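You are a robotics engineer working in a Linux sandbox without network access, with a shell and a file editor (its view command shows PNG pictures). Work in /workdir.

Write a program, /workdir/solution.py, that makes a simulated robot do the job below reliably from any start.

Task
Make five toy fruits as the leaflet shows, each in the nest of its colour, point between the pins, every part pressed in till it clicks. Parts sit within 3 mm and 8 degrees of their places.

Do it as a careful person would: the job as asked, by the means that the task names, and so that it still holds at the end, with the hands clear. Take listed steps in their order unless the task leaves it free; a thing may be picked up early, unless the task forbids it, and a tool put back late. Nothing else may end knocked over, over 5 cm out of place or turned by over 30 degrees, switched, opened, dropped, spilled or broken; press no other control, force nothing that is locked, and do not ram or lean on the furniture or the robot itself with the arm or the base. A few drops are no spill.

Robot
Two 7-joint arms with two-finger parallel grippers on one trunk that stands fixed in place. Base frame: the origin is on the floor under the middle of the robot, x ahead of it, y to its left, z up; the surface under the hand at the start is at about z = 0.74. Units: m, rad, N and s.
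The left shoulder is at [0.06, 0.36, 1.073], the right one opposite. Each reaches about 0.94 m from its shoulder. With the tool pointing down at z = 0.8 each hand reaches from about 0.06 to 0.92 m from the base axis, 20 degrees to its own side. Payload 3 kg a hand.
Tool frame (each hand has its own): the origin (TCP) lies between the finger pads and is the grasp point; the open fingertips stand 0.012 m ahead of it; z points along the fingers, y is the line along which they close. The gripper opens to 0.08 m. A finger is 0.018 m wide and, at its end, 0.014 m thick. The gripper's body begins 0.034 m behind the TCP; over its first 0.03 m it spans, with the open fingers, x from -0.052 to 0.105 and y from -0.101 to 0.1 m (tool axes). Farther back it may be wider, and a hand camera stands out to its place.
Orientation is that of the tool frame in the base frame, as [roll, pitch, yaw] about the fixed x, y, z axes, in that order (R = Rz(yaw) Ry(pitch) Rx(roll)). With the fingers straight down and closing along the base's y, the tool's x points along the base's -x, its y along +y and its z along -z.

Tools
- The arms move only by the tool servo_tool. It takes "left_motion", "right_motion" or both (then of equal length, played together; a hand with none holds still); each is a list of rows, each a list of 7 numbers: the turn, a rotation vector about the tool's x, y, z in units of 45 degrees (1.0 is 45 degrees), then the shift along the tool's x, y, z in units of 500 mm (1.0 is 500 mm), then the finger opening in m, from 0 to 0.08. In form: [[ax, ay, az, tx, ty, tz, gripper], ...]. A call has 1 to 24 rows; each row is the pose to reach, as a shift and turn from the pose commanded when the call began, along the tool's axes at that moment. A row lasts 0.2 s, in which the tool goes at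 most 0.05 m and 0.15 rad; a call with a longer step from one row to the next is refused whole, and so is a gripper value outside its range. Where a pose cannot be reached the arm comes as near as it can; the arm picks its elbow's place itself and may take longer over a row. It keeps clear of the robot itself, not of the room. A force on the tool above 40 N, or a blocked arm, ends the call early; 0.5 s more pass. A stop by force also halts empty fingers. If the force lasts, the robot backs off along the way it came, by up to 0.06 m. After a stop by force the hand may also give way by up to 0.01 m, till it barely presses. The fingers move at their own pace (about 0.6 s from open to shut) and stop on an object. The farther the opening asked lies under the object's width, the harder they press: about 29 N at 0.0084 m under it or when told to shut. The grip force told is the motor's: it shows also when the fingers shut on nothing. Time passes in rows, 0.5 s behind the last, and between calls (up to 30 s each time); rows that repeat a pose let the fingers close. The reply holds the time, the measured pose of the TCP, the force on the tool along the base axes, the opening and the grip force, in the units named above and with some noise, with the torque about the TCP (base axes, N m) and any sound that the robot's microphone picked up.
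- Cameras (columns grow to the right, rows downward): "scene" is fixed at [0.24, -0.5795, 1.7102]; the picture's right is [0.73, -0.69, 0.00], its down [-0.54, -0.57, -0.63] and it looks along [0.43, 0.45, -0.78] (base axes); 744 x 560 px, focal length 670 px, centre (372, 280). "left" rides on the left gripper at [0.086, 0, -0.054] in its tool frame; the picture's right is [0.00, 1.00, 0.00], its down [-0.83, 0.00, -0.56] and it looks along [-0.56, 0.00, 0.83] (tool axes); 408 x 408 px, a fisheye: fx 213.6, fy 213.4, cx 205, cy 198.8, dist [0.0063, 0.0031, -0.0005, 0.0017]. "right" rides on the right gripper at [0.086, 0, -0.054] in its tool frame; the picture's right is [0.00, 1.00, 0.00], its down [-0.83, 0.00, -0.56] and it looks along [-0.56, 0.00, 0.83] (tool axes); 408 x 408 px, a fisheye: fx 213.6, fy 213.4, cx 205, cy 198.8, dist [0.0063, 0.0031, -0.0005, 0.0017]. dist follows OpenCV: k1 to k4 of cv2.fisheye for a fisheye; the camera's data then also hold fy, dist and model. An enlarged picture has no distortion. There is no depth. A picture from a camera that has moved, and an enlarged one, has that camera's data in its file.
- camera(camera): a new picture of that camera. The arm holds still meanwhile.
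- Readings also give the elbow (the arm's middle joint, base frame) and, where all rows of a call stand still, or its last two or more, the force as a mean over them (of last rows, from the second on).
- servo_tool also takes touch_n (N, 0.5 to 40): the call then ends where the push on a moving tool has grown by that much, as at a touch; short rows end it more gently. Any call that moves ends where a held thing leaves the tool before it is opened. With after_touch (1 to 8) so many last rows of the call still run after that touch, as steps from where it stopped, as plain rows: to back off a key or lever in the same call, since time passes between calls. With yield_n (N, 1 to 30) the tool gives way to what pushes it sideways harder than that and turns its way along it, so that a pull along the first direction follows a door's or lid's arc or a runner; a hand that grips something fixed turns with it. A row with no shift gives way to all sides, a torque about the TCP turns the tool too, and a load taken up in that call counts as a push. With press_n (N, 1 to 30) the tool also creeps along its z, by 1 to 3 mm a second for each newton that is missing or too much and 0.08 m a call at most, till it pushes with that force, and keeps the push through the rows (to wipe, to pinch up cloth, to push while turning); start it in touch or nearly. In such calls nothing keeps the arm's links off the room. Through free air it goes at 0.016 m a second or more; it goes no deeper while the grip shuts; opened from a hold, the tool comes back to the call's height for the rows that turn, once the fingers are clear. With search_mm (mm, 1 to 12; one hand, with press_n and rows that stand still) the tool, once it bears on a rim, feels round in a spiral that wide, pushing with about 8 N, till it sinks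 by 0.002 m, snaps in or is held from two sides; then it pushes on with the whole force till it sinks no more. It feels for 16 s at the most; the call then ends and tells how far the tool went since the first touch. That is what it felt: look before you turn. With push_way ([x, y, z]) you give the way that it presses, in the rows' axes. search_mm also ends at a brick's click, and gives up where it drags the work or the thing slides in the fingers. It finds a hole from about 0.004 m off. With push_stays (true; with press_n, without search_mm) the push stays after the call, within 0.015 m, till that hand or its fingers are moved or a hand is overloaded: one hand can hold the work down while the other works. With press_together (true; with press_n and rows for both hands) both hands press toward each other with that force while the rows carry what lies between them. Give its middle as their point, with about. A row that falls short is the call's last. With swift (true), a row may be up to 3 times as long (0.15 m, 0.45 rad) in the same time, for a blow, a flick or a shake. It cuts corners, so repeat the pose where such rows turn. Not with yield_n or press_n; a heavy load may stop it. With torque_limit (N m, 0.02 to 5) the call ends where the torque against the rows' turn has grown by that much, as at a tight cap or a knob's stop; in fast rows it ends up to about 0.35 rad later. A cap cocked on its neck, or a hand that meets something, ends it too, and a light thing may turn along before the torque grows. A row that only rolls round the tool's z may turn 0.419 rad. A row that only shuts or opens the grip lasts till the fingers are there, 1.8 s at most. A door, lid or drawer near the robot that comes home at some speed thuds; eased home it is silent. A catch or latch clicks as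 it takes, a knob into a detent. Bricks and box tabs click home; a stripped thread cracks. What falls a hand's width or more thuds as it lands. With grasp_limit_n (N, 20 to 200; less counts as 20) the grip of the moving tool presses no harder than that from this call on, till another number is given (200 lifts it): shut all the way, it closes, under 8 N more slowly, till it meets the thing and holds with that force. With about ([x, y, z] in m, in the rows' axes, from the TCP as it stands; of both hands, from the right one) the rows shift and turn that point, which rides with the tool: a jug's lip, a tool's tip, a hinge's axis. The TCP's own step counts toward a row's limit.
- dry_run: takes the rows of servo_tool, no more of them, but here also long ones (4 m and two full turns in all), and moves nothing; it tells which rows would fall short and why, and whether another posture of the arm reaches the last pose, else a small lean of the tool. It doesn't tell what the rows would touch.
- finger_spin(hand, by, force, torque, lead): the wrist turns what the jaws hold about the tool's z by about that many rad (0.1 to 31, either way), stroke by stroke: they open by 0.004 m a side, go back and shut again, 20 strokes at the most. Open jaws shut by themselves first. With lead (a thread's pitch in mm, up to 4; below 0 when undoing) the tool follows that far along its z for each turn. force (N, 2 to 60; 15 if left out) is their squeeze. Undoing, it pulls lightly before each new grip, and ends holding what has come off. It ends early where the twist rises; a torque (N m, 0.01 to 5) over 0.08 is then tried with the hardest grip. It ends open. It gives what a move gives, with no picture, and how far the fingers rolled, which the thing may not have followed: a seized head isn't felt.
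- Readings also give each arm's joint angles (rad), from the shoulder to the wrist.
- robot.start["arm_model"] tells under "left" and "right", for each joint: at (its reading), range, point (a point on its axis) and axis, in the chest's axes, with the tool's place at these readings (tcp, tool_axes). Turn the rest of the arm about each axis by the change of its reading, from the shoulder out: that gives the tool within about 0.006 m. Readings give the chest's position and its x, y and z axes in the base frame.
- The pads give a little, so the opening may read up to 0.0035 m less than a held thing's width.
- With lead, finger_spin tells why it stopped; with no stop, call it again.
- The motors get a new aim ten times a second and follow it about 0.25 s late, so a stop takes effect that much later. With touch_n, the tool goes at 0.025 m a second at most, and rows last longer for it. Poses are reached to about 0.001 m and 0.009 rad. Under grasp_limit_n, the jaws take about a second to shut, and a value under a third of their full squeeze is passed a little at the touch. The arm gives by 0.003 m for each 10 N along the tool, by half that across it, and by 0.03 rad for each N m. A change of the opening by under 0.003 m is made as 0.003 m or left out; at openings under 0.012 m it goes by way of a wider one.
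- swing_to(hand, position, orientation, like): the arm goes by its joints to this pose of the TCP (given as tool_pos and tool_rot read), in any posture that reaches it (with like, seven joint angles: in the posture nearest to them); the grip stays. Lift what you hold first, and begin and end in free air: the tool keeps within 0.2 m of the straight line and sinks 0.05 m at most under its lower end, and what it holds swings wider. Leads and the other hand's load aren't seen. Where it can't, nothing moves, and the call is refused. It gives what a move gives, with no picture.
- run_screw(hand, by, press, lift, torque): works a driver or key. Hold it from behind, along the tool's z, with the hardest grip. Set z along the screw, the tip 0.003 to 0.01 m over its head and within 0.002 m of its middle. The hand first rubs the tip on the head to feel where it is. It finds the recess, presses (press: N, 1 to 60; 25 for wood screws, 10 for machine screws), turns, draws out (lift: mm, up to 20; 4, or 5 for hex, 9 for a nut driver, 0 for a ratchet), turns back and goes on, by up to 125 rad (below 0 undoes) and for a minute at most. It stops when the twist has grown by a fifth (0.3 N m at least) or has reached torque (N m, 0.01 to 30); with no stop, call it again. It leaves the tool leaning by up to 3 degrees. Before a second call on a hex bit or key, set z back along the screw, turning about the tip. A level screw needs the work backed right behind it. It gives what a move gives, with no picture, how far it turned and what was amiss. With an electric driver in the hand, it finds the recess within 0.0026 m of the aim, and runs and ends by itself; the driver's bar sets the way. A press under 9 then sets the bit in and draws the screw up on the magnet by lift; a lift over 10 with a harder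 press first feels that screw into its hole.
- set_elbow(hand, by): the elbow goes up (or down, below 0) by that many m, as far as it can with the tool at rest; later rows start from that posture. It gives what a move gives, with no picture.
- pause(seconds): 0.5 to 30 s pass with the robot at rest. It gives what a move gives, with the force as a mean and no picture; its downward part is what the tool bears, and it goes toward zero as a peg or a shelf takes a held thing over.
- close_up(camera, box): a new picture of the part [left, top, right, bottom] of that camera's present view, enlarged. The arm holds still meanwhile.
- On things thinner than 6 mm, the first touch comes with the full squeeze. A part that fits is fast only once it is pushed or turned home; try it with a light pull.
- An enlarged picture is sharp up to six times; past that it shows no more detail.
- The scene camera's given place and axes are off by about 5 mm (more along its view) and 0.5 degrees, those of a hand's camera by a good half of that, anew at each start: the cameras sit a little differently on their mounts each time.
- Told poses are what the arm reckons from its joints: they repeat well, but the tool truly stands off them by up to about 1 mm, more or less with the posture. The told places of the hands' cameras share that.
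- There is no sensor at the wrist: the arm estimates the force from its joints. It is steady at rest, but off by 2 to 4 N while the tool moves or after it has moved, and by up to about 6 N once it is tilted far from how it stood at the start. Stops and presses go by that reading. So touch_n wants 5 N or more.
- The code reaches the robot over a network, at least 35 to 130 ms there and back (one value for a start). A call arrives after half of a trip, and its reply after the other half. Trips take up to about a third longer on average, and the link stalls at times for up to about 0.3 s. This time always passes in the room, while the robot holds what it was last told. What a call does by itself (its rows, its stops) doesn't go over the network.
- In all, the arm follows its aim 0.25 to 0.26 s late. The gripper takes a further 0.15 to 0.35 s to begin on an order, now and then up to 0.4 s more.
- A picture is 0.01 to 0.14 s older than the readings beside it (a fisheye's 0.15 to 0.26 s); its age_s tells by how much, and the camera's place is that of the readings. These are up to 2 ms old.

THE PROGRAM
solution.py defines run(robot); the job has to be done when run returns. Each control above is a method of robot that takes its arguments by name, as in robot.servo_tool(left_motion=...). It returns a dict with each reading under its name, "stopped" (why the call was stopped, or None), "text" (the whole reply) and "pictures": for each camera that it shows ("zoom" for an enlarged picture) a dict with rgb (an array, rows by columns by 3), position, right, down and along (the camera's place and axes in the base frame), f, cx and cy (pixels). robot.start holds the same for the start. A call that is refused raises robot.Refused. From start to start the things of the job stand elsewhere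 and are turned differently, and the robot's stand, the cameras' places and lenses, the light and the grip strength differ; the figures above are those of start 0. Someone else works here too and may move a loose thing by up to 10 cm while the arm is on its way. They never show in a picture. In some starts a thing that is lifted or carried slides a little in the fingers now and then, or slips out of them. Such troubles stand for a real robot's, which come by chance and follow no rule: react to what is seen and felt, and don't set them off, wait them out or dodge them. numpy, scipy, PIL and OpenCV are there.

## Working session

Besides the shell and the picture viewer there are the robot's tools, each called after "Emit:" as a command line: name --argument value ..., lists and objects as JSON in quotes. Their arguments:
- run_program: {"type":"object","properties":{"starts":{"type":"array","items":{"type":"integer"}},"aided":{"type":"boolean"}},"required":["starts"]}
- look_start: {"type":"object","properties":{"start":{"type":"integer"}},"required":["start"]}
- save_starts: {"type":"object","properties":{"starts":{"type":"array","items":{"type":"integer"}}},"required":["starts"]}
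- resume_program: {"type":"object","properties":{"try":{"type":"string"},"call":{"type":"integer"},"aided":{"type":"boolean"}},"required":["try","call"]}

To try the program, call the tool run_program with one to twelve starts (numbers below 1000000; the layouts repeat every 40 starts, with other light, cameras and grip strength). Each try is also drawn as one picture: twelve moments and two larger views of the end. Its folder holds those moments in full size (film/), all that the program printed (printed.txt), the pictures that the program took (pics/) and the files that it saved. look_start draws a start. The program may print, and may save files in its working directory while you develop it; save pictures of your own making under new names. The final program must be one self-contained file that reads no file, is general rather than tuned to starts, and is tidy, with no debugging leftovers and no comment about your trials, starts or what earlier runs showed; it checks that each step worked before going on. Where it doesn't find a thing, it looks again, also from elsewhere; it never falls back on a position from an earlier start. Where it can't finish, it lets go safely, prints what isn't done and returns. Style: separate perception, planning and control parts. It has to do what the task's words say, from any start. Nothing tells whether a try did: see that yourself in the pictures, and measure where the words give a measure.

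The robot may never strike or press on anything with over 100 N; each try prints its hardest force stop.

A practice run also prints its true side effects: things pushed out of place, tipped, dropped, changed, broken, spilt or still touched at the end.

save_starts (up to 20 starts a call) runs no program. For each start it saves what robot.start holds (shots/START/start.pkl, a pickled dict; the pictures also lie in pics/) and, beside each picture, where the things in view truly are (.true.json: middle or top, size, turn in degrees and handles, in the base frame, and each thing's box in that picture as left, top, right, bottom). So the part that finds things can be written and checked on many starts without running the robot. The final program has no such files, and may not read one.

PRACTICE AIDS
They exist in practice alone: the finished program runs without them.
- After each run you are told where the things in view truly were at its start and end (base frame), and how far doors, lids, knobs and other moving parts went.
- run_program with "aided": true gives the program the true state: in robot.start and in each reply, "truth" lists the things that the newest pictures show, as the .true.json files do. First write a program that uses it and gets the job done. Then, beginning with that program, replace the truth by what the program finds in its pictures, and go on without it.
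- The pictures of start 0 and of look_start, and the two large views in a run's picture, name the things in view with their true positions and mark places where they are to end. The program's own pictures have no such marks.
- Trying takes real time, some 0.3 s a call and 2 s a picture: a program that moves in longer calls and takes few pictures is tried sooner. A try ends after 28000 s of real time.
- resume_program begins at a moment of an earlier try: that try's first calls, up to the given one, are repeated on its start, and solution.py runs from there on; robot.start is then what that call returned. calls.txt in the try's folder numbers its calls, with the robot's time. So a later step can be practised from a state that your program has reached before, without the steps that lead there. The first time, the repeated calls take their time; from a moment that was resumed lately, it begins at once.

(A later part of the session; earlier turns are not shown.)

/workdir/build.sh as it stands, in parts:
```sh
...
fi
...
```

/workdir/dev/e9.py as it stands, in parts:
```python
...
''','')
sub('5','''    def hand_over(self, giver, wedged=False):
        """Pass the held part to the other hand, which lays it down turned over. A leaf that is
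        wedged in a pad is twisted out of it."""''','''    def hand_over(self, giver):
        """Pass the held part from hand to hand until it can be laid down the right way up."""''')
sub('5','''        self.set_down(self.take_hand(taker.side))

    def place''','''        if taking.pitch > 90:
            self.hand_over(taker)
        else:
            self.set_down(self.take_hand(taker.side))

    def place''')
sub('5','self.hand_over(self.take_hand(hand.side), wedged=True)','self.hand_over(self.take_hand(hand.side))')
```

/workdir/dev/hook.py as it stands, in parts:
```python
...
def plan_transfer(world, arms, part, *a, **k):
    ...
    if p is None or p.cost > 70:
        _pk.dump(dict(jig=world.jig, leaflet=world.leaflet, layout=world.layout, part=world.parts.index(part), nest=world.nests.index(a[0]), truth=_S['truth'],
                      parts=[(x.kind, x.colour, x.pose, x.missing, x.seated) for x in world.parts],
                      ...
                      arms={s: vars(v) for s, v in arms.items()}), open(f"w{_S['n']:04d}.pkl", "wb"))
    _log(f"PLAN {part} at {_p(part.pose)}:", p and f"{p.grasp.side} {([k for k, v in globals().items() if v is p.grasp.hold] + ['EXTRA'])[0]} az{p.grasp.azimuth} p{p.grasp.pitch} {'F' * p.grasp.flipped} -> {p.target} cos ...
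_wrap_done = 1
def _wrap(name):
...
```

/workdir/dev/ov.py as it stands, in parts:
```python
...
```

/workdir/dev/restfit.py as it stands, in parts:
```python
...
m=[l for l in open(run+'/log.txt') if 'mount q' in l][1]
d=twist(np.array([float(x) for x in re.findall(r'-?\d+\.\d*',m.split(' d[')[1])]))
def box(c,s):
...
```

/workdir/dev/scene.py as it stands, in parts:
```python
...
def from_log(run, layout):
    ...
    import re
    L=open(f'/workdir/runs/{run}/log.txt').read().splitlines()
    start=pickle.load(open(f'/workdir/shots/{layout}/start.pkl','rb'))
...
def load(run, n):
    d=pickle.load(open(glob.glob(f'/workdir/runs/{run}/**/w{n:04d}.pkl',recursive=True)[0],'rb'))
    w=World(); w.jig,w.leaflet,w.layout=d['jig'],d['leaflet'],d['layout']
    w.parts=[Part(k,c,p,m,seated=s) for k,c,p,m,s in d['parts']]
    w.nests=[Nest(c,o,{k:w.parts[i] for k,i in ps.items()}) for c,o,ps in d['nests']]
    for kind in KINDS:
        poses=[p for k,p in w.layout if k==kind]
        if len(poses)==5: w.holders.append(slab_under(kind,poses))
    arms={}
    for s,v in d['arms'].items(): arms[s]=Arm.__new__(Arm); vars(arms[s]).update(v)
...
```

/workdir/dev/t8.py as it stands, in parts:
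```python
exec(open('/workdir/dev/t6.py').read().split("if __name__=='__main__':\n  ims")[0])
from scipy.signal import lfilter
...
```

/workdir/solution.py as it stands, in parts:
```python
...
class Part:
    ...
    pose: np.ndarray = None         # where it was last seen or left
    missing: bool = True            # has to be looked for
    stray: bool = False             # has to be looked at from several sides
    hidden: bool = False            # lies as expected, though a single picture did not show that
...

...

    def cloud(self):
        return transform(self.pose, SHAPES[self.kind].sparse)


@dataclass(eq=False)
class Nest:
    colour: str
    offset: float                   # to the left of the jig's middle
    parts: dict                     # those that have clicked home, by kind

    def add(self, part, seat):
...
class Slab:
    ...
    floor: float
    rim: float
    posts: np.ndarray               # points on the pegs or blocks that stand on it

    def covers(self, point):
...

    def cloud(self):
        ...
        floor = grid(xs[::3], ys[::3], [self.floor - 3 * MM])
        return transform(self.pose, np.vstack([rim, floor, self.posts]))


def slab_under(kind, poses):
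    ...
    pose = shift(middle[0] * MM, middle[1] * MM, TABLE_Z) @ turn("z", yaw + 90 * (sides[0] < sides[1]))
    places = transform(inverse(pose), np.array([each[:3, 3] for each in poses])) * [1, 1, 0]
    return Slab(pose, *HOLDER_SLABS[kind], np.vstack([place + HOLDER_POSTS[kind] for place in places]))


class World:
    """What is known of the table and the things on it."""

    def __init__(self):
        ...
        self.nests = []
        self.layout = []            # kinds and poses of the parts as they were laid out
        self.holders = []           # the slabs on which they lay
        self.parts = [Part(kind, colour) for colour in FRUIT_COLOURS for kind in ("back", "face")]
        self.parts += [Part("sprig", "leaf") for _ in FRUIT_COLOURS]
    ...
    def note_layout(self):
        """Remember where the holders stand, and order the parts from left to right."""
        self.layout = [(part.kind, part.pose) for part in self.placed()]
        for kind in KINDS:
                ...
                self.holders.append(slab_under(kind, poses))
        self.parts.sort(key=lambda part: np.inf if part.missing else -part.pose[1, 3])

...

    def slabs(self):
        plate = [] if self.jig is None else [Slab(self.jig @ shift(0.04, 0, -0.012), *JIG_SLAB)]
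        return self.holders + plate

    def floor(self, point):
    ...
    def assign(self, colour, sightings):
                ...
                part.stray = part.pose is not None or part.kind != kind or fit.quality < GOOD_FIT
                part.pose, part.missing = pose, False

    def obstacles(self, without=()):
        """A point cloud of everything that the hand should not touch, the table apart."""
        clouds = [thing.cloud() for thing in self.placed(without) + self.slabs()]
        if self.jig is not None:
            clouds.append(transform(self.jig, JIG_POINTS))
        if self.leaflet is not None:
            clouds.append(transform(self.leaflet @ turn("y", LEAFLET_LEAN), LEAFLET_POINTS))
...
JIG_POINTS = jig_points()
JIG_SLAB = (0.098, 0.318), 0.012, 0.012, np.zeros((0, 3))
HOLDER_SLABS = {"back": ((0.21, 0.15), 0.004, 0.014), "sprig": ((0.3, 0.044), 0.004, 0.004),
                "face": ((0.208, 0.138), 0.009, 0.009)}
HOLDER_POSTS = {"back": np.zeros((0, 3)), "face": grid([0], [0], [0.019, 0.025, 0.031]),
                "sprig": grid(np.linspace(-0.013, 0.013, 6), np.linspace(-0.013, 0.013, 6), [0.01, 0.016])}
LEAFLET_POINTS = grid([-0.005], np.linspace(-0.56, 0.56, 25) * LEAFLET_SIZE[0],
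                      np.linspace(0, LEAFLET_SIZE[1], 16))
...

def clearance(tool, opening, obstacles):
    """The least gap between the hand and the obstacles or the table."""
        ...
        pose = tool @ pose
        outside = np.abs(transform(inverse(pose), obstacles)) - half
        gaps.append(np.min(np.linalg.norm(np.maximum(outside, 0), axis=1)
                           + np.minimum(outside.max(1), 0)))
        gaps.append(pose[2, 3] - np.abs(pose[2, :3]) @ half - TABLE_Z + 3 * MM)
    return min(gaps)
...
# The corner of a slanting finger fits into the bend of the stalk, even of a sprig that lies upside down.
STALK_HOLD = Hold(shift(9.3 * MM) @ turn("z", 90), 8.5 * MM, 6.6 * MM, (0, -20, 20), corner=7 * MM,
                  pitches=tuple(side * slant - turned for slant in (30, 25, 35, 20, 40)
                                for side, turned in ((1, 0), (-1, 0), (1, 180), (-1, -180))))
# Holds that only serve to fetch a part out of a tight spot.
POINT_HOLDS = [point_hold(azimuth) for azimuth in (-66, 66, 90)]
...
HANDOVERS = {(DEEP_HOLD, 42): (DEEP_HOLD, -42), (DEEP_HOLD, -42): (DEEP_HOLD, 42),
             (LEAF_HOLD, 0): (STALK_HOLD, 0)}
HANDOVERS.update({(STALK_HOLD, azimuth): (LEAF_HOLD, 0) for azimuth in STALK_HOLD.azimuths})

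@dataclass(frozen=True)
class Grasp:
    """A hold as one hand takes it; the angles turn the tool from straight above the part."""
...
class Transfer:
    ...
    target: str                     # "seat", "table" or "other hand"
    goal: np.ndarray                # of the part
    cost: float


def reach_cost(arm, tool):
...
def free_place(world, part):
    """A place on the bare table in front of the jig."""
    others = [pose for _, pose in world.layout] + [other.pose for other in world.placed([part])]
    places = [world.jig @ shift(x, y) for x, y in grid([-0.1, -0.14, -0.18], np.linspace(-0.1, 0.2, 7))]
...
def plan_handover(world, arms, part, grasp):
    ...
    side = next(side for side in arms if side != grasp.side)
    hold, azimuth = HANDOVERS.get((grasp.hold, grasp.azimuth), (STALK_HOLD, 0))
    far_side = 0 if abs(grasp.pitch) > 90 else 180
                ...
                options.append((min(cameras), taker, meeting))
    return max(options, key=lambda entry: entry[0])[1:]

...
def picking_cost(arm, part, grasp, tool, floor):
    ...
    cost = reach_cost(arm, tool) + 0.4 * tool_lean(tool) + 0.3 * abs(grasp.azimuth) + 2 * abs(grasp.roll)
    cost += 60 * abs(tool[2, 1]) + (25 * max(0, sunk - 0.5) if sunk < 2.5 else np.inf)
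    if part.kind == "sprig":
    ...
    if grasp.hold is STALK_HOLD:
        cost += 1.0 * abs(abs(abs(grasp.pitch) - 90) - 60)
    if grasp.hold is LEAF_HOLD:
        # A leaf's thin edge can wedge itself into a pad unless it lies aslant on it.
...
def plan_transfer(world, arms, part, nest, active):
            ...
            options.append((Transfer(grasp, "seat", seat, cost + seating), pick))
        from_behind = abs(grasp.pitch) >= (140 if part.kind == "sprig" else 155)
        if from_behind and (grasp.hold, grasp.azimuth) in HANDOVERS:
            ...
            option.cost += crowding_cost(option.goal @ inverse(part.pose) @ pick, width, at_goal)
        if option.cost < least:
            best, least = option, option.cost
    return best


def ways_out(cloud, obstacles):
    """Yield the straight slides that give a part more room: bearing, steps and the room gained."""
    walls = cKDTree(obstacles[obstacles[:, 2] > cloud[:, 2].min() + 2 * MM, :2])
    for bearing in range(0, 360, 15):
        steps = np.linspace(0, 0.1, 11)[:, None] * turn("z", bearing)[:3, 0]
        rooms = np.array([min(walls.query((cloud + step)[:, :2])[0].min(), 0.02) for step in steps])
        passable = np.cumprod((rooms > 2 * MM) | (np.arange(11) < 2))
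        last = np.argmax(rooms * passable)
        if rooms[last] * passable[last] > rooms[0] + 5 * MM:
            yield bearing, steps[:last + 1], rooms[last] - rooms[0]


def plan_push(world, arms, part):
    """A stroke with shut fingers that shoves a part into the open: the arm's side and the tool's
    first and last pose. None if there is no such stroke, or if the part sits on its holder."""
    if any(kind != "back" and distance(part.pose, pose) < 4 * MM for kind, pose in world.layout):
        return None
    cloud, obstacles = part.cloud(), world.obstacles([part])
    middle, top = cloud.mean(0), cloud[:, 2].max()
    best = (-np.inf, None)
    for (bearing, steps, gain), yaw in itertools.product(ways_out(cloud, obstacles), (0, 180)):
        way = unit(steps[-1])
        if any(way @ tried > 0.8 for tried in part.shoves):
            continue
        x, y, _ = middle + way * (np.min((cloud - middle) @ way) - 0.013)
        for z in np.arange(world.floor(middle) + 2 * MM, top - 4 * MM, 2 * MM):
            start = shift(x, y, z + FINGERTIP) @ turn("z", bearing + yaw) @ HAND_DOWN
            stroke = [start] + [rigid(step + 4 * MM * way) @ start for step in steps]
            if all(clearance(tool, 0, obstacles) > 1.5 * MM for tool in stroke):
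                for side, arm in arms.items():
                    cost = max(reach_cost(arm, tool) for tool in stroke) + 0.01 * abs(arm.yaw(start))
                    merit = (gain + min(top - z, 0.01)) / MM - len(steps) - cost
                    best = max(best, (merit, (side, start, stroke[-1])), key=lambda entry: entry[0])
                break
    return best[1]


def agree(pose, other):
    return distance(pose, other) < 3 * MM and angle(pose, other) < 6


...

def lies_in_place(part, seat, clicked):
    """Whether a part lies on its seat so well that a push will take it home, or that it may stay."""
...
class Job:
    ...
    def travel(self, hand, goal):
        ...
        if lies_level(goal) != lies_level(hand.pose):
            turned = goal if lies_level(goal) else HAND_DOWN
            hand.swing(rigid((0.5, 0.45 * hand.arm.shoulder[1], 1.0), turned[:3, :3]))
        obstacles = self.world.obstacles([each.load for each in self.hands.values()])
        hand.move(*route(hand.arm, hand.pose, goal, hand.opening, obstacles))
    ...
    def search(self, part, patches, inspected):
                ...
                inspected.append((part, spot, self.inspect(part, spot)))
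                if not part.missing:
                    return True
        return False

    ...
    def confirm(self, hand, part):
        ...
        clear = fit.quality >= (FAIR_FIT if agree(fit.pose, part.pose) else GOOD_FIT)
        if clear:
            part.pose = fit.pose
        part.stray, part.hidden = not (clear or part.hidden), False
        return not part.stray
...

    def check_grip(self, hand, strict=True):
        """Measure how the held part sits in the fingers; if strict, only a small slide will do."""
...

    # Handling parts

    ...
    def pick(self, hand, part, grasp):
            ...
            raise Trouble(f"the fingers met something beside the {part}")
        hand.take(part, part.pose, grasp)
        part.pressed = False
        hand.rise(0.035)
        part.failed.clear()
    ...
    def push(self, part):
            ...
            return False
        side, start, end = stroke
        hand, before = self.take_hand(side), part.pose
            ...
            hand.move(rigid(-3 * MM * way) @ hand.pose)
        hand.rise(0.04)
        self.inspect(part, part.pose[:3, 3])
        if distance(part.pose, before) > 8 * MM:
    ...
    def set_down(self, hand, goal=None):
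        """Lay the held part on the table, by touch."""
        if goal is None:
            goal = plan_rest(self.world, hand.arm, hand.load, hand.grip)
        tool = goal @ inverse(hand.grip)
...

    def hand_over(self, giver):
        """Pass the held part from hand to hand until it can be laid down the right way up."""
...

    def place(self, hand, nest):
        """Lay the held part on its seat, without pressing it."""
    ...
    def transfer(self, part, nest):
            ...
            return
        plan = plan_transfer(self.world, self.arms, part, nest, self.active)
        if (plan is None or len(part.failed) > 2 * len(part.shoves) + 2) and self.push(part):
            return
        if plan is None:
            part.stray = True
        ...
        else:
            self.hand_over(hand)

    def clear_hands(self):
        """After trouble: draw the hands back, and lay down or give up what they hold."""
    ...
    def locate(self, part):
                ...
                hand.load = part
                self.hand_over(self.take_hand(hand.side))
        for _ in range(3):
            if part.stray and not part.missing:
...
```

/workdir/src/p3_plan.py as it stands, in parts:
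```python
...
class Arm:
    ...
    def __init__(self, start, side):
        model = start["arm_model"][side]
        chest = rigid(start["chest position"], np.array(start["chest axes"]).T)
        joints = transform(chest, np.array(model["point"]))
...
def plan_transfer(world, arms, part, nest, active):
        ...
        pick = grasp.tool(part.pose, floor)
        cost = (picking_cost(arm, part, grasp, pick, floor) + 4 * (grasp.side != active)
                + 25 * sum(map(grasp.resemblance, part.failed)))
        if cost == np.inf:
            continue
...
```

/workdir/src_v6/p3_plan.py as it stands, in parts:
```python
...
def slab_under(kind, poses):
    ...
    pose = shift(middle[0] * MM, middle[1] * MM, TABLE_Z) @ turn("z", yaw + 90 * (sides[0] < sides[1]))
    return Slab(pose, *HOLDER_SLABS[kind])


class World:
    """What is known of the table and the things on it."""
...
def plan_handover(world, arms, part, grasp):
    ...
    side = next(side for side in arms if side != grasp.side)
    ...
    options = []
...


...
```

Emit:
resume_program --try "073_start257" --call 790 --aided true

```text
start 257: the program ran to its end; ended at 2183 s after 544 calls; force stops 1, the hardest at 40 N; side effects: fruit sprig yellow is still touched; picture: runs/074_start257/film.png
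truly, at the start (base frame, m): orange back shell middle [0.682, 0.073, 0.752], turned -62.0 degrees; dark leaf sprig middle [0.78, -0.108, 0.758], turned -86.0 degrees; orange face shell middle [0.555, -0.454, 0.768], turned -131.0 degrees; yellow back shell middle [0.805, 0.013, 0.752], turned -102.0 degrees; dark leaf sprig middle [0.781, -0.169, 0.758], turned -97.0 degrees; yellow face shell middle [0.605, -0.502, 0.768], turned -76.0 degrees; red back shell middle [0.689, 0.013, 0.752], turned -17.0 degrees; dark leaf sprig middle [0.781, -0.232, 0.758], turned -88.0 degrees; red face shell middle [0.497, -0.427, 0.768], turned -101.0 degrees; purple back shell middle [0.79, 0.076, 0.752], turned 73.0 degrees; dark leaf sprig middle [0.782, -0.295, 0.758], turned -82.0 degrees; purple face shell middle [0.483, -0.494, 0.768], turned -161.0 degrees; green back shell middle [0.742, 0.04, 0.752], turned -147.0 degrees; dark leaf sprig middle [0.782, -0.355, 0.758], turned -93.0 degrees; green face shell middle [0.544, -0.516, 0.768], turned -96.0 degrees; sprig rest middle [0.781, -0.232, 0.748], turned -90.0 degrees
truly, at the end (base frame, m): orange back shell middle [0.628, -0.11, 0.762], turned -88.0 degrees; dark leaf sprig middle [0.605, -0.111, 0.771], turned -89.0 degrees; orange face shell middle [0.555, -0.454, 0.768], turned -131.0 degrees; yellow back shell middle [0.628, -0.172, 0.762], turned -87.0 degrees; dark leaf sprig middle [0.518, 0.101, 0.964], turned -38.0 degrees; yellow face shell middle [0.605, -0.502, 0.768], turned -76.0 degrees; red back shell middle [0.628, -0.234, 0.762], turned -89.0 degrees; dark leaf sprig middle [0.607, -0.02, 0.742], turned 11.0 degrees; red face shell middle [0.497, -0.427, 0.768], turned -101.0 degrees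; purple back shell middle [0.628, -0.296, 0.762], turned -93.0 degrees; dark leaf sprig middle [0.782, -0.295, 0.758], turned -82.0 degrees; purple face shell middle [0.483, -0.494, 0.768], turned -161.0 degrees; green back shell middle [0.628, -0.358, 0.762], turned -87.0 degrees; dark leaf sprig middle [0.782, -0.355, 0.758], turned -93.0 degrees; green face shell middle [0.544, -0.516, 0.768], turned -96.0 degrees; peg board middle [0.54, -0.479, 0.756], turned -111.0 degrees
 held (489.1,-11.3,808.2) h-179.9 l107.9 after (486.6,-7.1,742.1) h36.1 l6.0 False
7 -20 88 left op 6.1 before l6 held (489.2,-12.3,807.9) h-179.9 l107.6 after (489.2,-12.3,745.0) h0.0 l0.0 True
8 -25 88 left op 6.1 before l174 held (470.3,-11.1,808.1) h0.1 l67.1 after (451.0,-12.2,742.1) h75.6 l173.4 False
9 -20 88 left op 5.7 before l173 held (487.4,-10.9,806.6) h179.9 l72.6 after (468.6,-36.8,741.9) h63.9 l173.4 False
10 45 -75 TROUBLE the left arm fell short l174
Traceback (most recent call last):
  File "solution.py", line 1944, in run
    job.travel(hand, tool)
    ~~~~~~~~~~^^^^^^^^^^^^
  File "solution.py", line 1436, in travel
    hand.move(*route(hand.arm, hand.pose, goal, hand.opening, obstacles))
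    ~~~~~~~~~^^^^^^^^^^^^^^^^^^^^^^^^^^^^^^^^^^^^^^^^^^^^^^^^^^^^^^^^^^^^
  File "solution.py", line 1322, in move
    raise Trouble(f"the {self.side} arm fell short")
<run_path>.Trouble: the left arm fell short

During handling of the above exception, another exception occurred:

Traceback (most recent call last):
  File "solution.py", line 2075, in run
    _run(robot)
    ~~~~^^^^^^^
  File "solution.py", line 1953, in run
    print(trial, t0, t1, 'TROUBLE', t, f'l{lean(before):.0f}'); job.recover()
                                                                ~~~~~~~~~~~^^
  File "solution.py", line 2064, in g
    r = f(self, *a, **k)
  File "solution.py", line 1807, in recover
    return self.clear_hands()
           ~~~~~~~~~~~~~~~~^^
  File "solution.py", line 1795, in clear_hands
    self.set_down(self.take_hand(hand.side))
    ~~~~~~~~~~~~~^^^^^^^^^^^^^^^^^^^^^^^^^^^
  File "solution.py", line 2064, in g
    r = f(self, *a, **k)
  File "solution.py", line 1687, in set_down
    goal = plan_rest(self.world, hand.arm, hand.load, hand.grip)
  File "solution.py", line 1054, in plan_rest
    options = [(cost + laying_cost(arm, pose @ inverse(grip)), pose) for cost, pose in rest_poses(world, part)
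                                                                                       ~~~~~~~~~~^^^^^^^^^^^^^
  File "solution.py", line 1039, in rest_poses
    place = free_place(world, part)
  File "solution.py", line 1032, in free_place
    places = [world.jig @ shift(x, y) for x, y in grid([-0.1, -0.14, -0.18], np.linspace(-0.1, 0.2, 7))]
              ~~~~~~~~~~^~~~~~~~~~~~~
ValueError: matmul: Input operand 0 does not have enough dimensions (has 0, gufunc core with signature (n?,k),(k,m?)->(n?,m?) requires 1)

calls 544 time 2183.2 elbow -0.641 195
```

```bash
cd /workdir; grep PRINT runs/074_start257/log.txt | cut -c1-200
```

```text
[  36 1248.4] PRINT 0 45 -64 left op 6.1 before l173 held (541.4,-5.7,827.8) h53.6 l93.0 after (542.3,-14.3,741.9) h44.3 l172.9 False
[  76 1341.2] PRINT 1 45 -64 right op 6.5 before l173 held (555.2,15.5,833.5) h-50.7 l75.8 after (543.4,21.0,741.7) h-17.2 l172.8 False
[ 120 1442.3] PRINT 2 40 -64 right op 6.5 before l173 held (555.3,16.5,831.0) h-52.1 l80.9 after (551.7,12.2,741.4) h-22.2 l172.6 False
[ 165 1546.5] PRINT 3 50 -64 left op 6.5 before l173 held (555.9,-16.5,832.7) h51.3 l70.8 after (550.7,-18.6,741.6) h29.2 l173.2 False
[ 207 1639.5] PRINT 4 45 -64 right op 6.5 before l173 held (554.9,15.1,833.2) h-50.9 l75.6 after (552.5,11.8,741.6) h-32.3 l172.6 False
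[ 236 1715.9] PRINT 5 45 -64 TROUBLE the sprig slipped out of the fingers l172
[ 338 1838.0] PRINT 6 -20 88 left op 6.5 before l0 held (489.1,-11.3,808.2) h-179.9 l107.9 after (486.6,-7.1,742.1) h36.1 l6.0 False
[ 378 1921.6] PRINT 7 -20 88 left op 6.1 before l6 held (489.2,-12.3,807.9) h-179.9 l107.6 after (489.2,-12.3,745.0) h0.0 l0.0 True
[ 479 2041.9] PRINT 8 -25 88 left op 6.1 before l174 held (470.3,-11.1,808.1) h0.1 l67.1 after (451.0,-12.2,742.1) h75.6 l173.4 False
[ 516 2120.4] PRINT 9 -20 88 left op 5.7 before l173 held (487.4,-10.9,806.6) h179.9 l72.6 after (468.6,-36.8,741.9) h63.9 l173.4 False
[ 542 2180.2] PRINT 10 45 -75 TROUBLE the left arm fell short l174
```

```bash
cd /workdir; ls runs/074_start257/s*.jpg | xargs -n1 basename | tr -d 's.jpg' | tr '\n' ',' > /tmp/n; python3 dev/ov.py 074_start257:$(sed 's/,$//' /tmp/n)
```

```text
[ WARN:0@0.013] global loadsave.cpp:275 findDecoder imread_('/workdir/runs/074_start257/ov0024.jpg'): can't open/read file: check file path/integrity
[ WARN:0@0.016] global loadsave.cpp:275 findDecoder imread_('/workdir/runs/074_start257/ov0061.jpg'): can't open/read file: check file path/integrity
[ WARN:0@0.017] global loadsave.cpp:275 findDecoder imread_('/workdir/runs/074_start257/ov0105.jpg'): can't open/read file: check file path/integrity
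[ WARN:0@0.018] global loadsave.cpp:275 findDecoder imread_('/workdir/runs/074_start257/ov0150.jpg'): can't open/read file: check file path/integrity
[ WARN:0@0.021] global loadsave.cpp:275 findDecoder imread_('/workdir/runs/074_start257/ov0192.jpg'): can't open/read file: check file path/integrity
[ WARN:0@0.021] global loadsave.cpp:275 findDecoder imread_('/workdir/runs/074_start257/ov0323.jpg'): can't open/read file: check file path/integrity
[ WARN:0@0.022] global loadsave.cpp:275 findDecoder imread_('/workdir/runs/074_start257/ov0363.jpg'): can't open/read file: check file path/integrity
[ WARN:0@0.024] global loadsave.cpp:275 findDecoder imread_('/workdir/runs/074_start257/ov0464.jpg'): can't open/read file: check file path/integrity
[ WARN:0@0.025] global loadsave.cpp:275 findDecoder imread_('/workdir/runs/074_start257/ov0501.jpg'): can't open/read file: check file path/integrity
```

View /tmp/m.png

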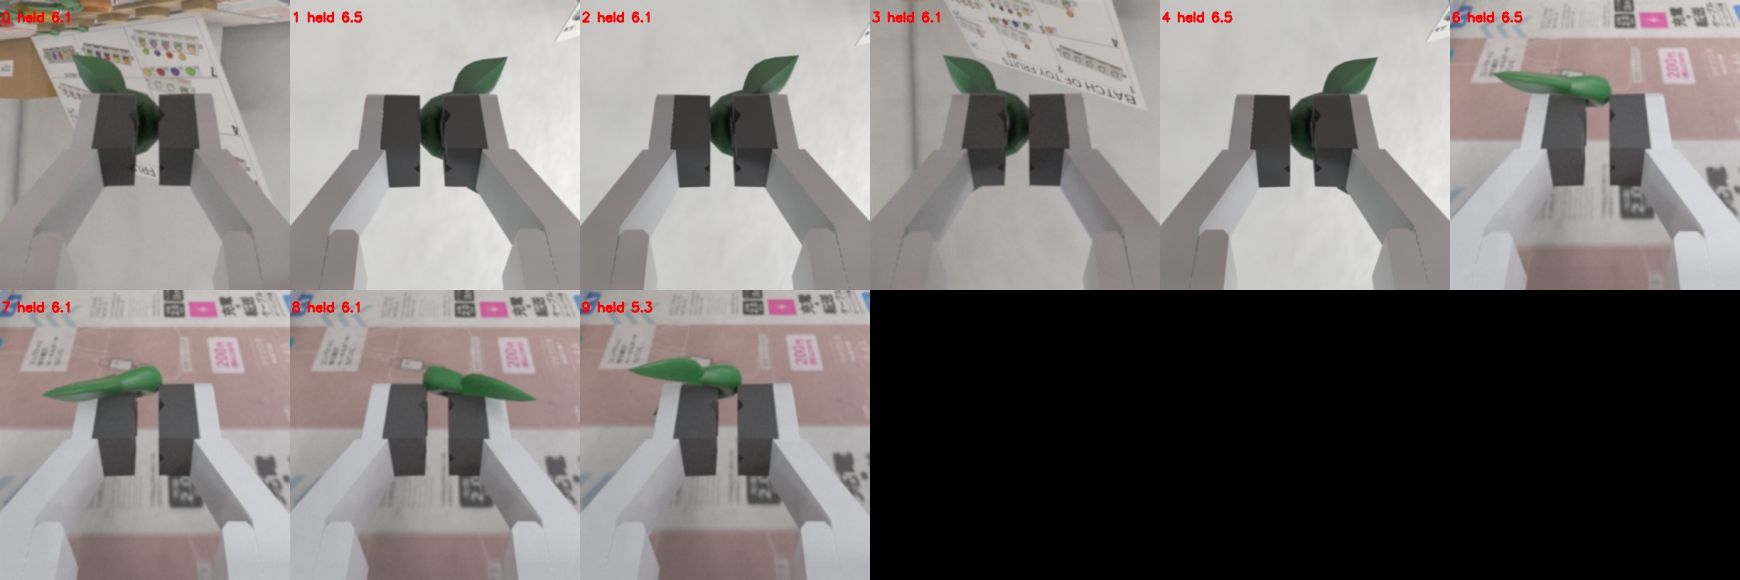

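```bash
cd /workdir; ./build.sh; cat > /tmp/t.py <<'E'
import sys,re; sys.path.insert(0,'/workdir/dev')
from scene import *
a,b,x0,top=[float(v)*MM for v in sys.argv[1:5]]
ims=[]
for run,wn,ns in [('073_start254',913,(907,910,913)),('073_start252',1115,(1109,1112,1115))]:
    w,arms,part,nest=load(run,wn)
    calls=open(f'/workdir/runs/{run}/calls.txt').read().splitlines()
    pics=sorted(glob.glob(f'/workdir/runs/{run}/pics/*_zoom.json'),key=lambda f:int(f.split('/')[-1].split('_')[0]))
    zo=[int(l.split()[0]) for l in calls if 'close_up' in l]
    mounts=[twist(np.array([float(x) for x in re.findall(r'-?\d+\.\d*',l.split(' d[')[1])])) for l in open(f'/workdir/runs/{run}/log.txt') if 'mount q' in l]
    for n in ns:
        if zo.index(n)>=len(pics): print('no pic',n,len(pics),len(zo)); continue
        f=pics[zo.index(n)]; j=json.load(open(f)); im=cv2.imread(f.replace('.json','.png'))
        cam=rigid(j['position'],np.array([j['right'],j['down'],j['along']]).T)
        # shift the camera so that the fitted sprig lies on the green
        im=np.clip(255*(im/255)**0.7,0,255).astype(np.uint8)
        def dots(P,c):
            pts=transform(inverse(cam),P); pts=pts[pts[:,2]>0.02]
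            for u in pts[:,:2]/pts[:,2:]*j['f']+[j['cx'],j['cy']]:
                if np.all(np.abs(u)<2000): cv2.circle(im,tuple(int(v) for v in u),1,c,-1)
        dots(transform(part.pose,SHAPES['sprig'].sparse),(0,0,255))
        for k,p in w.layout:
            if k=='sprig':
                T=shift(p[0,3],p[1,3],top+TABLE_Z)@turn('z',heading(p))@shift(x0)
                s=np.linspace(-.5,.5,20); dots(transform(T,np.vstack([grid(s*a,[-b/2,b/2],[0]),grid([-a/2,a/2],s*b,[0])])),(255,255,0))
        ims.append(cv2.resize(im,(480,480)))
sheet(ims,3)
E
python3 /tmp/t.py 26 26 0 16
```

```text
1890 solution.py
```

View /tmp/m.png

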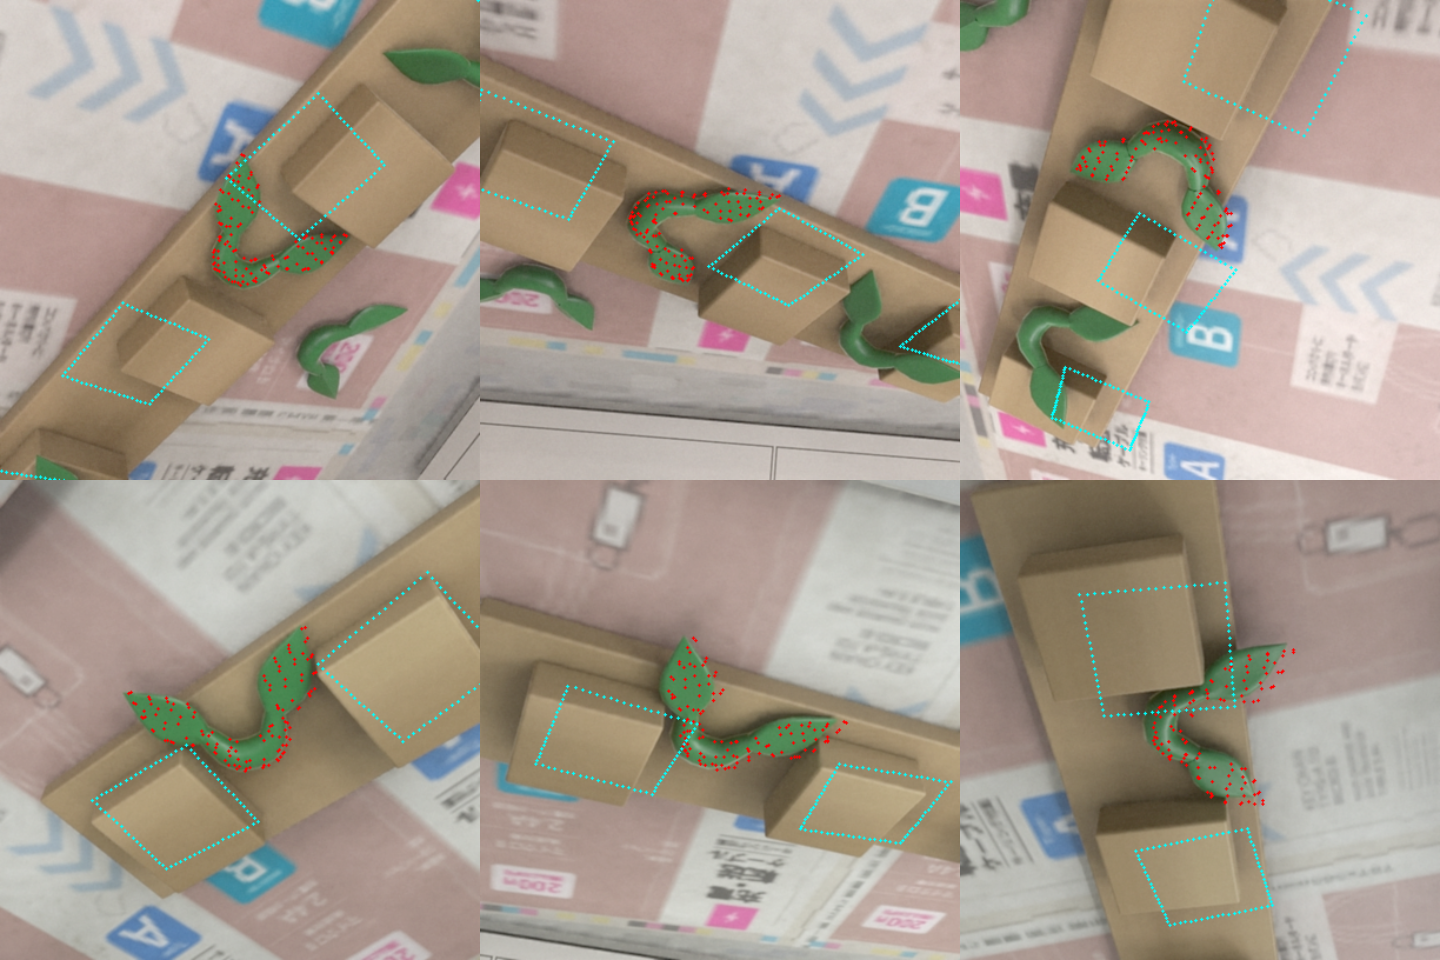

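```bash
cd /workdir; cp -r src src_v7; cat dev/ed.py; cat > dev/e11.py <<'E'
from ed import *
# ---- holders follow the refined homes
sub('3','''    missing: bool = True            # has to be looked for
''','''    home: np.ndarray = None         # where it was laid out on its holder
    at_home: bool = False
    missing: bool = True            # has to be looked for
''')
sub('3','''    def cloud(self):
        return transform(self.pose, SHAPES[self.kind].sparse)
''','''    def cloud(self):
        return transform(self.pose, SHAPES[self.kind].sparse)

    def seen_at(self, pose):
        """Take a new measure; of a part that has not moved yet it also tells where its holder is."""
        self.pose = pose
        self.at_home = self.at_home and distance(pose, self.home) < 0.02 and angle(pose, self.home) < 15
        if self.at_home:
            self.home = pose
''')
sub('3','''    rim: float
    posts: np.ndarray               # points on the pegs or blocks that stand on it
''','''    rim: float
''')
sub('3','np.vstack([rim, floor, self.posts])','np.vstack([rim, floor])')
cut('3','    places = transform(inverse(pose), np.array([each[:3, 3]','class World:','''    return Slab(pose, *HOLDER_SLABS[kind])


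''')
sub('3','''        self.layout = []            # kinds and poses of the parts as they were laid out
        self.holders = []           # the slabs on which they lay
''','')
cut('3','''        self.layout = [(part.kind''','''        self.parts.sort(key''','''        for part in self.placed():
            part.home, part.at_home = part.pose, True
''')
sub('3','''    def slabs(self):
        plate = [] if self.jig is None else [Slab(self.jig @ shift(0.04, 0, -0.012), *JIG_SLAB)]
        return self.holders + plate
''','''    def homes(self, *kinds):
        return [part.home for part in self.parts if part.kind in kinds and part.home is not None]

    def slabs(self):
        plate = [] if self.jig is None else [Slab(self.jig @ shift(0.04, 0, -0.012), *JIG_SLAB)]
        return plate + [slab_under(kind, self.homes(kind)) for kind in KINDS
                        if len(self.homes(kind)) == len(FRUIT_COLOURS)]
''')
sub('3','''        clouds = [thing.cloud() for thing in self.placed(without) + self.slabs()]
''','''        clouds = [thing.cloud() for thing in self.placed(without) + self.slabs()]
        clouds += [transform(shift(*home[:2, 3], TABLE_Z) @ turn("z", heading(home)), posts)
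                   for kind, posts in HOLDER_POSTS.items() for home in self.homes(kind)]
''')
sub('3','0.012, 0.012, np.zeros((0, 3))','0.012, 0.012')
cut('3','HOLDER_POSTS = {','LEAFLET_POINTS =','''HOLDER_POSTS = {"face": grid([0], [0], [0.019, 0.025, 0.031]),
                "sprig": grid(*[np.linspace(-0.0135, 0.0135, 6)] * 2, [0.01, 0.016])}
''')
sub('3','others = [pose for _, pose in world.layout] + [other','others = world.homes(*KINDS) + [other')
sub('3','''                part.pose, part.missing = pose, False
''','''                part.pose, part.missing, part.at_home = pose, False, False
''')
sub('5','''        if not part.missing:
            part.pose = fit.pose
''','''        if not part.missing:
            part.seen_at(fit.pose)
''')
sub('5','''        if clear:
            part.pose = fit.pose
''','''        if clear:
            part.seen_at(fit.pose)
''')
sub('5','''        hand.take(part, part.pose, grasp)
        part.pressed = False
''','''        part.at_home = part.pressed = False
        hand.take(part, part.pose, grasp)
''')

# ---- box gaps
sub('3','''def clearance(tool''','''def box_gaps(points, half):
    """How far points lie outside a box about the origin; below 0 if they are inside."""
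    outside = np.abs(points) - half
    return np.linalg.norm(np.maximum(outside, 0), axis=-1) + np.minimum(outside.max(-1), 0)


def clearance(tool''')
cut('3','        outside = np.abs(transform(inverse(pose), obstacles))','        gaps.append(pose[2, 3]','''        gaps.append(box_gaps(transform(inverse(pose), obstacles), half).min())
''')

# ---- holds and handovers
cut('3','STALK_HOLD = Hold(','# Holds that only serve','''STALK_HOLD = Hold(shift(9.3 * MM) @ turn("z", 90), 8.5 * MM, 6.6 * MM, corner=7 * MM,
                  pitches=tuple(side * pitch for side in (-1, 1) for slant in range(20, 50, 5)
                                for pitch in (slant, 180 - slant)))
# In the air, one finger passes between the leaves.
FORK_HOLD = Hold(shift(0, 2 * MM), PAD_MIDDLE, 22 * MM, (-90,))
''')
cut('3','             (LEAF_HOLD, 0): (STALK_HOLD, 0)}','@dataclass(frozen=True)\nclass Grasp','''             (LEAF_HOLD, 0): (FORK_HOLD, -90), (FORK_HOLD, -90): (LEAF_HOLD, 0),
             (STALK_HOLD, 0): (LEAF_HOLD, 0)}


''')
cut('3','    hold, azimuth = HANDOVERS.get(','    return max(options, key=lambda entry: entry[0])[1:]','''    hold, azimuth = HANDOVERS.get((grasp.hold, grasp.azimuth), (FORK_HOLD, -90))
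    place = shift(free_place(world, part)[0, 3], 0, TABLE_Z + 0.18)
    across = [0, -np.sign(arms[side].shoulder[1]), 0]
    options = []
    for flipped, roll in itertools.product((False, True), range(5, 360, 10)):
        taker = Grasp(side, hold, azimuth, 0 if abs(grasp.pitch) > 90 else 180, flipped)
        tools = [each.tool(np.eye(4), -1) for each in (grasp, taker)]
        facing = Rotation.align_vectors([across], [tools[1][:3, 2] - tools[0][:3, 2]])[0].as_matrix()
        meeting = place @ turn("y", roll) @ rigid(rotation=facing)
        cameras = [(meeting @ tool)[:3, 0] @ unit(np.array([-1, 0, 1])) for tool in tools]
        options.append((min(cameras), taker, meeting))
''')
sub('3','''    goal: np.ndarray                # of the part
    cost: float
''','''    goal: np.ndarray                # of the part
    cost: float
    risk: float = 0.0               # the share of the cost that the pick has
''')
sub('3','''        if option.cost < least:
            best, least = option, option.cost
''','''        if option.cost < least:
            best, least = option, option.cost
            best.risk = crowding[best.grasp] + picking_cost(arms[best.grasp.side], part, best.grasp, pick, floor)
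''')
sub('3','''        cost += 1.0 * abs(abs(abs(grasp.pitch) - 90) - 60)
''','''        cost += abs(abs(abs(grasp.pitch) - 90) - 57)
''')
sub('3','''    cost += 60 * abs(tool[2, 1]) +''','''    cost += 0.5 * max(0, abs(arm.yaw(tool) - arm.easiest_yaw(tool)) - 115)
    cost += 60 * abs(tool[2, 1]) +''')
sub('3','from_behind = abs(grasp.pitch) >= (140 if','from_behind = abs(grasp.pitch) >= (135 if')

# ---- pushing
cut('3','def ways_out(','def agree(','''def ways_out(cloud, obstacles):
    """Yield the straight slides that give a part more room, in steps, and the room gained."""
    walls = cKDTree(obstacles[obstacles[:, 2] > cloud[:, 2].min() + 2 * MM, :2])
    for bearing in range(0, 360, 15):
        steps = np.linspace(0, 0.1, 11)[:, None] * turn("z", bearing)[:3, 0]
        rooms = np.array([min(walls.query((cloud + step)[:, :2])[0].min(), 0.03) for step in steps])
        passable = np.cumprod((rooms > 2 * MM) | (np.arange(11) < 2))
        last = np.argmax(rooms * passable)
        if rooms[last] * passable[last] > rooms[0] + 5 * MM:
            yield steps[:last + 1], rooms[last] - rooms[0]


def finger_gaps(tool, shifts, points):
    """The gaps between points and the shut fingers, for each of some shifts of the tool."""
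    local = transform(inverse(tool @ shift(z=FINGERTIP - 0.02)), points - shifts[:, None])
    return box_gaps(local, (0.0085, 0.014, 0.02))


def strokes(cloud, obstacles, floor):
    """Yield, with its merit, the best start of the shut fingers for each of their turns and each
    way out. A good stroke pushes with the fingers' side, well above their tip, at the part's middle."""
    middle = cloud.mean(0)
    slides = list(ways_out(cloud, obstacles))
    near = obstacles[np.linalg.norm(obstacles - middle, axis=1) < 0.075]
    span, heights = np.arange(-39, 40, 3) * MM, np.arange(floor + MM, cloud[:, 2].max() - 2 * MM, 4 * MM)
    for yaw, tilt in grid(range(0, 360, 20), [0, -25, 25]) if slides else []:
        tool = shift(*middle[:2]) @ turn("z", yaw) @ turn("y", tilt) @ HAND_DOWN
        tool[2, 3] = np.abs(tool[2, :3]) @ [0.0085, 0, FINGERTIP]
        places = grid(span, span, heights)
        places = places[np.abs(finger_gaps(tool, places, cloud).min(1) - 3.5 * MM) < 2 * MM]
        places = places[finger_gaps(tool, places, near).min(1, initial=1) > 2 * MM]
        bites = FINGERTIP - transform(inverse(tool), cloud - places[:, None])[..., 2]
        for steps, gain in slides if len(places) else []:
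            way = unit(steps[-1])
            met = finger_gaps(tool, places + 9 * MM * way, cloud) < 0
            aside = np.cross(way, cloud - middle)[:, 2]
            miss = np.maximum(np.where(met, aside, 1).min(1), np.where(met, -aside, 1).min(1)).clip(0)
            bite = np.where(met, bites, -1).max(1)
            merits = (gain + 3 * np.minimum(bite, 4 * MM) - 1.5 * miss) / MM - len(steps) - 0.1 * abs(tilt)
            best = np.argmax(np.where(bite > 1.5 * MM, merits, -np.inf))
            if bite[best] > 1.5 * MM:
                yield merits[best], rigid(places[best]) @ tool, steps + 4 * MM * way


def plan_push(world, arms, part):
    """A stroke that shoves a part into the open: the arm's side, the tool's first pose and its
    shift. None if there is no such stroke, or if the part sits on a block or peg."""
    if part.at_home and part.kind != "back":
        return None
    obstacles = world.obstacles([part])
    for _, start, steps in sorted(strokes(part.cloud(), obstacles, world.ground(part)), key=lambda s: -s[0]):
        tools = [start] + [rigid(step) @ start for step in steps]
        costs = {side: max(reach_cost(arm, tool) for tool in (tools[0], tools[-1]))
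                 + 0.2 * abs(arm.yaw(start) - arm.easiest_yaw(start)) for side, arm in arms.items()}
        if (min(costs.values()) < 50 and all(unit(steps[-1]) @ tried < 0.9 for tried in part.shoves)
                and all(clearance(tool, 0, obstacles) > 1.5 * MM for tool in tools)):
            return min(costs, key=costs.get), start, steps[-1]
    return None


''')
cut('5','        side, start, end = stroke','        hand.rise(0.04)\n        self.inspect','''        side, start, slide = stroke
        hand, before = self.take_hand(side), part.pose
        part.shoves.append(unit(slide))
        part.stray, part.at_home = True, False
        hand.set_jaws(0.0)
        self.travel(hand, shift(z=0.04) @ start)
        hand.move(shift(z=0.02) @ start, exact=True)
        hand.feel_toward(shift(z=-2 * MM) @ start)
        if distance(hand.pose, start) < 2.5 * MM:
            hand.move(shift(z=0.6 * MM) @ hand.pose)
            hand.feel_toward(rigid(slide) @ hand.pose, force=9)
            part.pose = rigid(0.8 * distance(hand.pose, start) * unit(slide)) @ before
            hand.move(rigid(-3 * MM * unit(slide)) @ hand.pose)
''')
sub('5','''        plan = plan_transfer(self.world, self.arms, part, nest, self.active)
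        if (plan is None or len(part.failed) > 2 * len(part.shoves) + 2) and self.push(part):
            return
''','''        plan = plan_transfer(self.world, self.arms, part, nest, self.active)
        if (plan is None or wants_room(part, plan, self.world.seat(part.kind, nest))) and self.push(part):
            return
''')
sub('3','''def lies_in_place(''','''def wants_room(part, plan, seat):
    """Whether to shove a part rather than pick it: after picks that failed, or before a risky one."""
    risky = part.kind == "sprig" and plan.risk > 55 and not lies_near(part, seat)
    return len(part.failed) + 3 * risky > 2 * len(part.shoves) + 2


def lies_in_place(''')

# ---- handover
cut('5','    def hand_over(self, giver):','    def place(self','''    def hand_over(self, giver, wedged=False):
        """Pass the held part to the other hand, which is returned. A leaf that is wedged in a pad
        is twisted out of it."""
        part = giver.load
        taking, meeting = plan_handover(self.world, self.arms, part, giver.grasp)
        taker = self.hands[taking.side]
        taker.set_jaws(0.07)
        self.travel(giver, meeting @ inverse(giver.grip))
        self.travel(taker, taking.tool(meeting) @ shift(z=-0.07))
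        pose = giver.pose @ giver.grip
        fit = find_held(self.look_at(taker, part, pose[:3, 3], 0.035), part.kind, part.colour, pose)
        pose = fit.pose if fit.quality >= FAIR_FIT else pose
        taker.set_jaws(taking.hold.width + 0.012)
        taker.move(taking.tool(pose) @ shift(z=-0.028), exact=True)
        if taker.feel_toward(taking.tool(pose)):
            raise Trouble(f"the hands touched while passing the {part}")
        taker.take(part, pose, taking)
        giver.release(gap=0.08)
        if wedged:
            pivot = giver.pose @ shift(z=giver.grasp.hold.depth)
            wrung = pivot @ turn("y", 20 if giver.grasp.flipped else -20) @ inverse(pivot) @ giver.pose
            giver.feel_toward(wrung, force=20)
        if giver.back_off(0.025):
            taker.release(gap=0.08)
            part.stray = True
            raise Trouble(f"the {part} sticks to the {giver.side} hand")
        giver.move(giver.pose @ shift(z=-0.06))
        return taker

''')
sub('5','''        else:
            self.hand_over(hand)
''','''        else:
            self.set_down(self.hand_over(hand))
''')
sub('5','''                self.hand_over(self.take_hand(hand.side))
''','''                taker = self.hand_over(self.take_hand(hand.side), wedged=hand.grasp.hold is not FORK_HOLD)
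                self.set_down(self.hand_over(taker) if taker.grasp.pitch else taker)
''')
sub('5','''        if goal is None:
            goal = plan_rest(''','''        self.take_hand(hand.side)
        if goal is None:
            goal = plan_rest(''')
sub('5','self.set_down(self.take_hand(hand.side))','self.set_down(hand)')
sub('5','''            turned = goal if lies_level(goal) else HAND_DOWN
            hand.swing(rigid((0.5, 0.45 * hand.arm.shoulder[1], 1.0), turned[:3, :3]))
''','''            station = shift(0.5, 0.45 * hand.arm.shoulder[1], 1.0) @ HAND_DOWN
            if lies_level(goal):
                self.travel(hand, station)
            hand.swing(rigid(station[:3, 3], goal[:3, :3]) if lies_level(goal) else station)
''')
cut('5','    def check_grip(self','    # Handling parts','''    def check_grip(self, hand):
        """Measure how the held part sits in the fingers; only a small slide will do."""
        part, guess = hand.load, hand.pose @ hand.grip
        fit = find_held(self.look_at(hand, part, guess[:3, 3], 0.03), part.kind, part.colour, guess)
        slide = max(distance(fit.pose, guess) / (2 * MM), angle(fit.pose, guess) / 4)
        if slide > 3 or fit.quality < (FAIR_FIT if slide < 1 else GOOD_FIT):
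            raise Trouble(f"the {part} has shifted in the fingers")
        hand.grip = inverse(hand.pose) @ fit.pose

''')
E
cd dev && python3 e11.py && cd .. && ./build.sh && awk 'length>110' solution.py
```

```text
def sub(f,a,b,cnt=1):
    f='/workdir/src/'+{'0':'p0_head','1':'p1_models','2':'p2_vision','3':'p3_plan','4':'p4_control','5':'p5_job'}.get(f,f)+'.py'
    s=open(f).read(); assert s.count(a)==cnt,(f,s.count(a),a); open(f,'w').write(s.replace(a,b))
def cut(f,a,b,new):
    f='/workdir/src/'+{'0':'p0_head','1':'p1_models','2':'p2_vision','3':'p3_plan','4':'p4_control','5':'p5_job'}.get(f,f)+'.py'
    s=open(f).read(); assert s.count(a)==1,(f,s.count(a),a); i=s.index(a); j=s.index(b,i+1) if b else len(s); open(f,'w').write(s[:i]+new+s[j:])
1941 solution.py
            best.risk = crowding[best.grasp] + picking_cost(arms[best.grasp.side], part, best.grasp, pick, floor)
```

```bash
cd /workdir; cat > dev/e12.py <<'E'
from ed import *
sub('3','''        cost = (picking_cost(arm, part, grasp, pick, floor) + 4 * (grasp.side != active)
                + 25 * sum(map(grasp.resemblance, part.failed)))
''','''        risks[grasp] = picking_cost(arm, part, grasp, pick, floor)
        cost = risks[grasp] + 4 * (grasp.side != active) + 25 * sum(map(grasp.resemblance, part.failed))
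''')
sub('3','''    options = []
    for grasp in grasps(''','''    options, risks = [], {}
    for grasp in grasps(''')
sub('3','picking_cost(arms[best.grasp.side], part, best.grasp, pick, floor)','risks[best.grasp]')
sub('/workdir/dev/../dev/x' if 0 else '3','def wants_room','def wants_room')
E
cd dev && python3 e12.py && cd .. && python3 - <<'E'
s=open('/workdir/dev/hook.py').read()
s=s.replace("layout=world.layout,","layout=[(x.kind, x.home) for x in world.parts if x.home is not None],")
s=s.replace("""-> {p.target} cost {p.cost:.0f}", f"{""","""-> {p.target} cost {p.cost:.0f} risk {p.risk:.0f}", f"{""")
s=s.replace("_wrap_done = 1","""_pp = plan_push
def plan_push(world, arms, part):
    t = _tm.process_time(); r = _pp(world, arms, part)
    _log("  STROKE", r and f"{r[0]} {_p(r[1])} slide {np.round(r[2] * 1e3)}", f"{_tm.process_time()-t:.1f}s"); return r
_fh = find_held
def find_held(view, kind, colour, guess):
    f = _fh(view, kind, colour, guess); _log(f"  held q{f.quality:.2f} {_d(inverse(guess) @ f.pose)}"); return f""")
open('/workdir/dev/hook.py','w').write(s)
s=open('/workdir/dev/scene.py').read()
s=s.replace("w=World(); w.jig,w.leaflet,w.layout=d['jig'],d['leaflet'],d['layout']","w=World(); w.jig,w.leaflet=d['jig'],d['leaflet']")
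s=s.replace("Part(k,c,p,m,seated=s)","Part(k,c,p,missing=m,seated=s)")
s=s.replace("""        poses=[p for k,p in w.layout if k==kind]
        if len(poses)==5: w.holders.append(slab_under(kind,poses))
""","""        for x,p in zip([x for x in w.parts if x.kind==kind],[p for k,p in d['layout'] if k==kind]): x.home=p
""")
s=s.replace("""cost {p.cost:.0f}\"""","""cost {p.cost:.0f}/{p.risk:.0f}\"""")
open('/workdir/dev/scene.py','w').write(s)
E
./build.sh; cat > /tmp/t.py <<'E'
import sys; sys.path.insert(0,'/workdir/dev')
from scene import *
ims=[]
for run,n in [(252,529),(252,1115),(253,376),(253,404),(253,833),(253,1072),(253,1181),(254,411),(254,913),(254,1297),(255,979),(257,723)]:
    w,arms,part,nest=load(f'073_start{run}',n)
    p=plan_transfer(w,arms,part,nest,'right'); t=time.time(); s=plan_push(w,arms,part); t=time.time()-t
    tools=[(s[1],0),(rigid(s[2])@s[1],0)] if s else []
    ims.append(draw(w,part,tools,f"{run}@{n} x{part.pose[0,3]:.3f} z{(part.pose[2,3]-0.74)*1e3:.0f} l{lean(part.pose):.0f} {t:.1f}s\n{show(p)}\n"+(f"{s[0]} z{(s[1][2,3]-.752)*1e3:.0f} tilt{tool_lean(s[1]):.0f}" if s else '')))
sheet(ims)
E
python3 /tmp/t.py
```

```text
1941 solution.py
```

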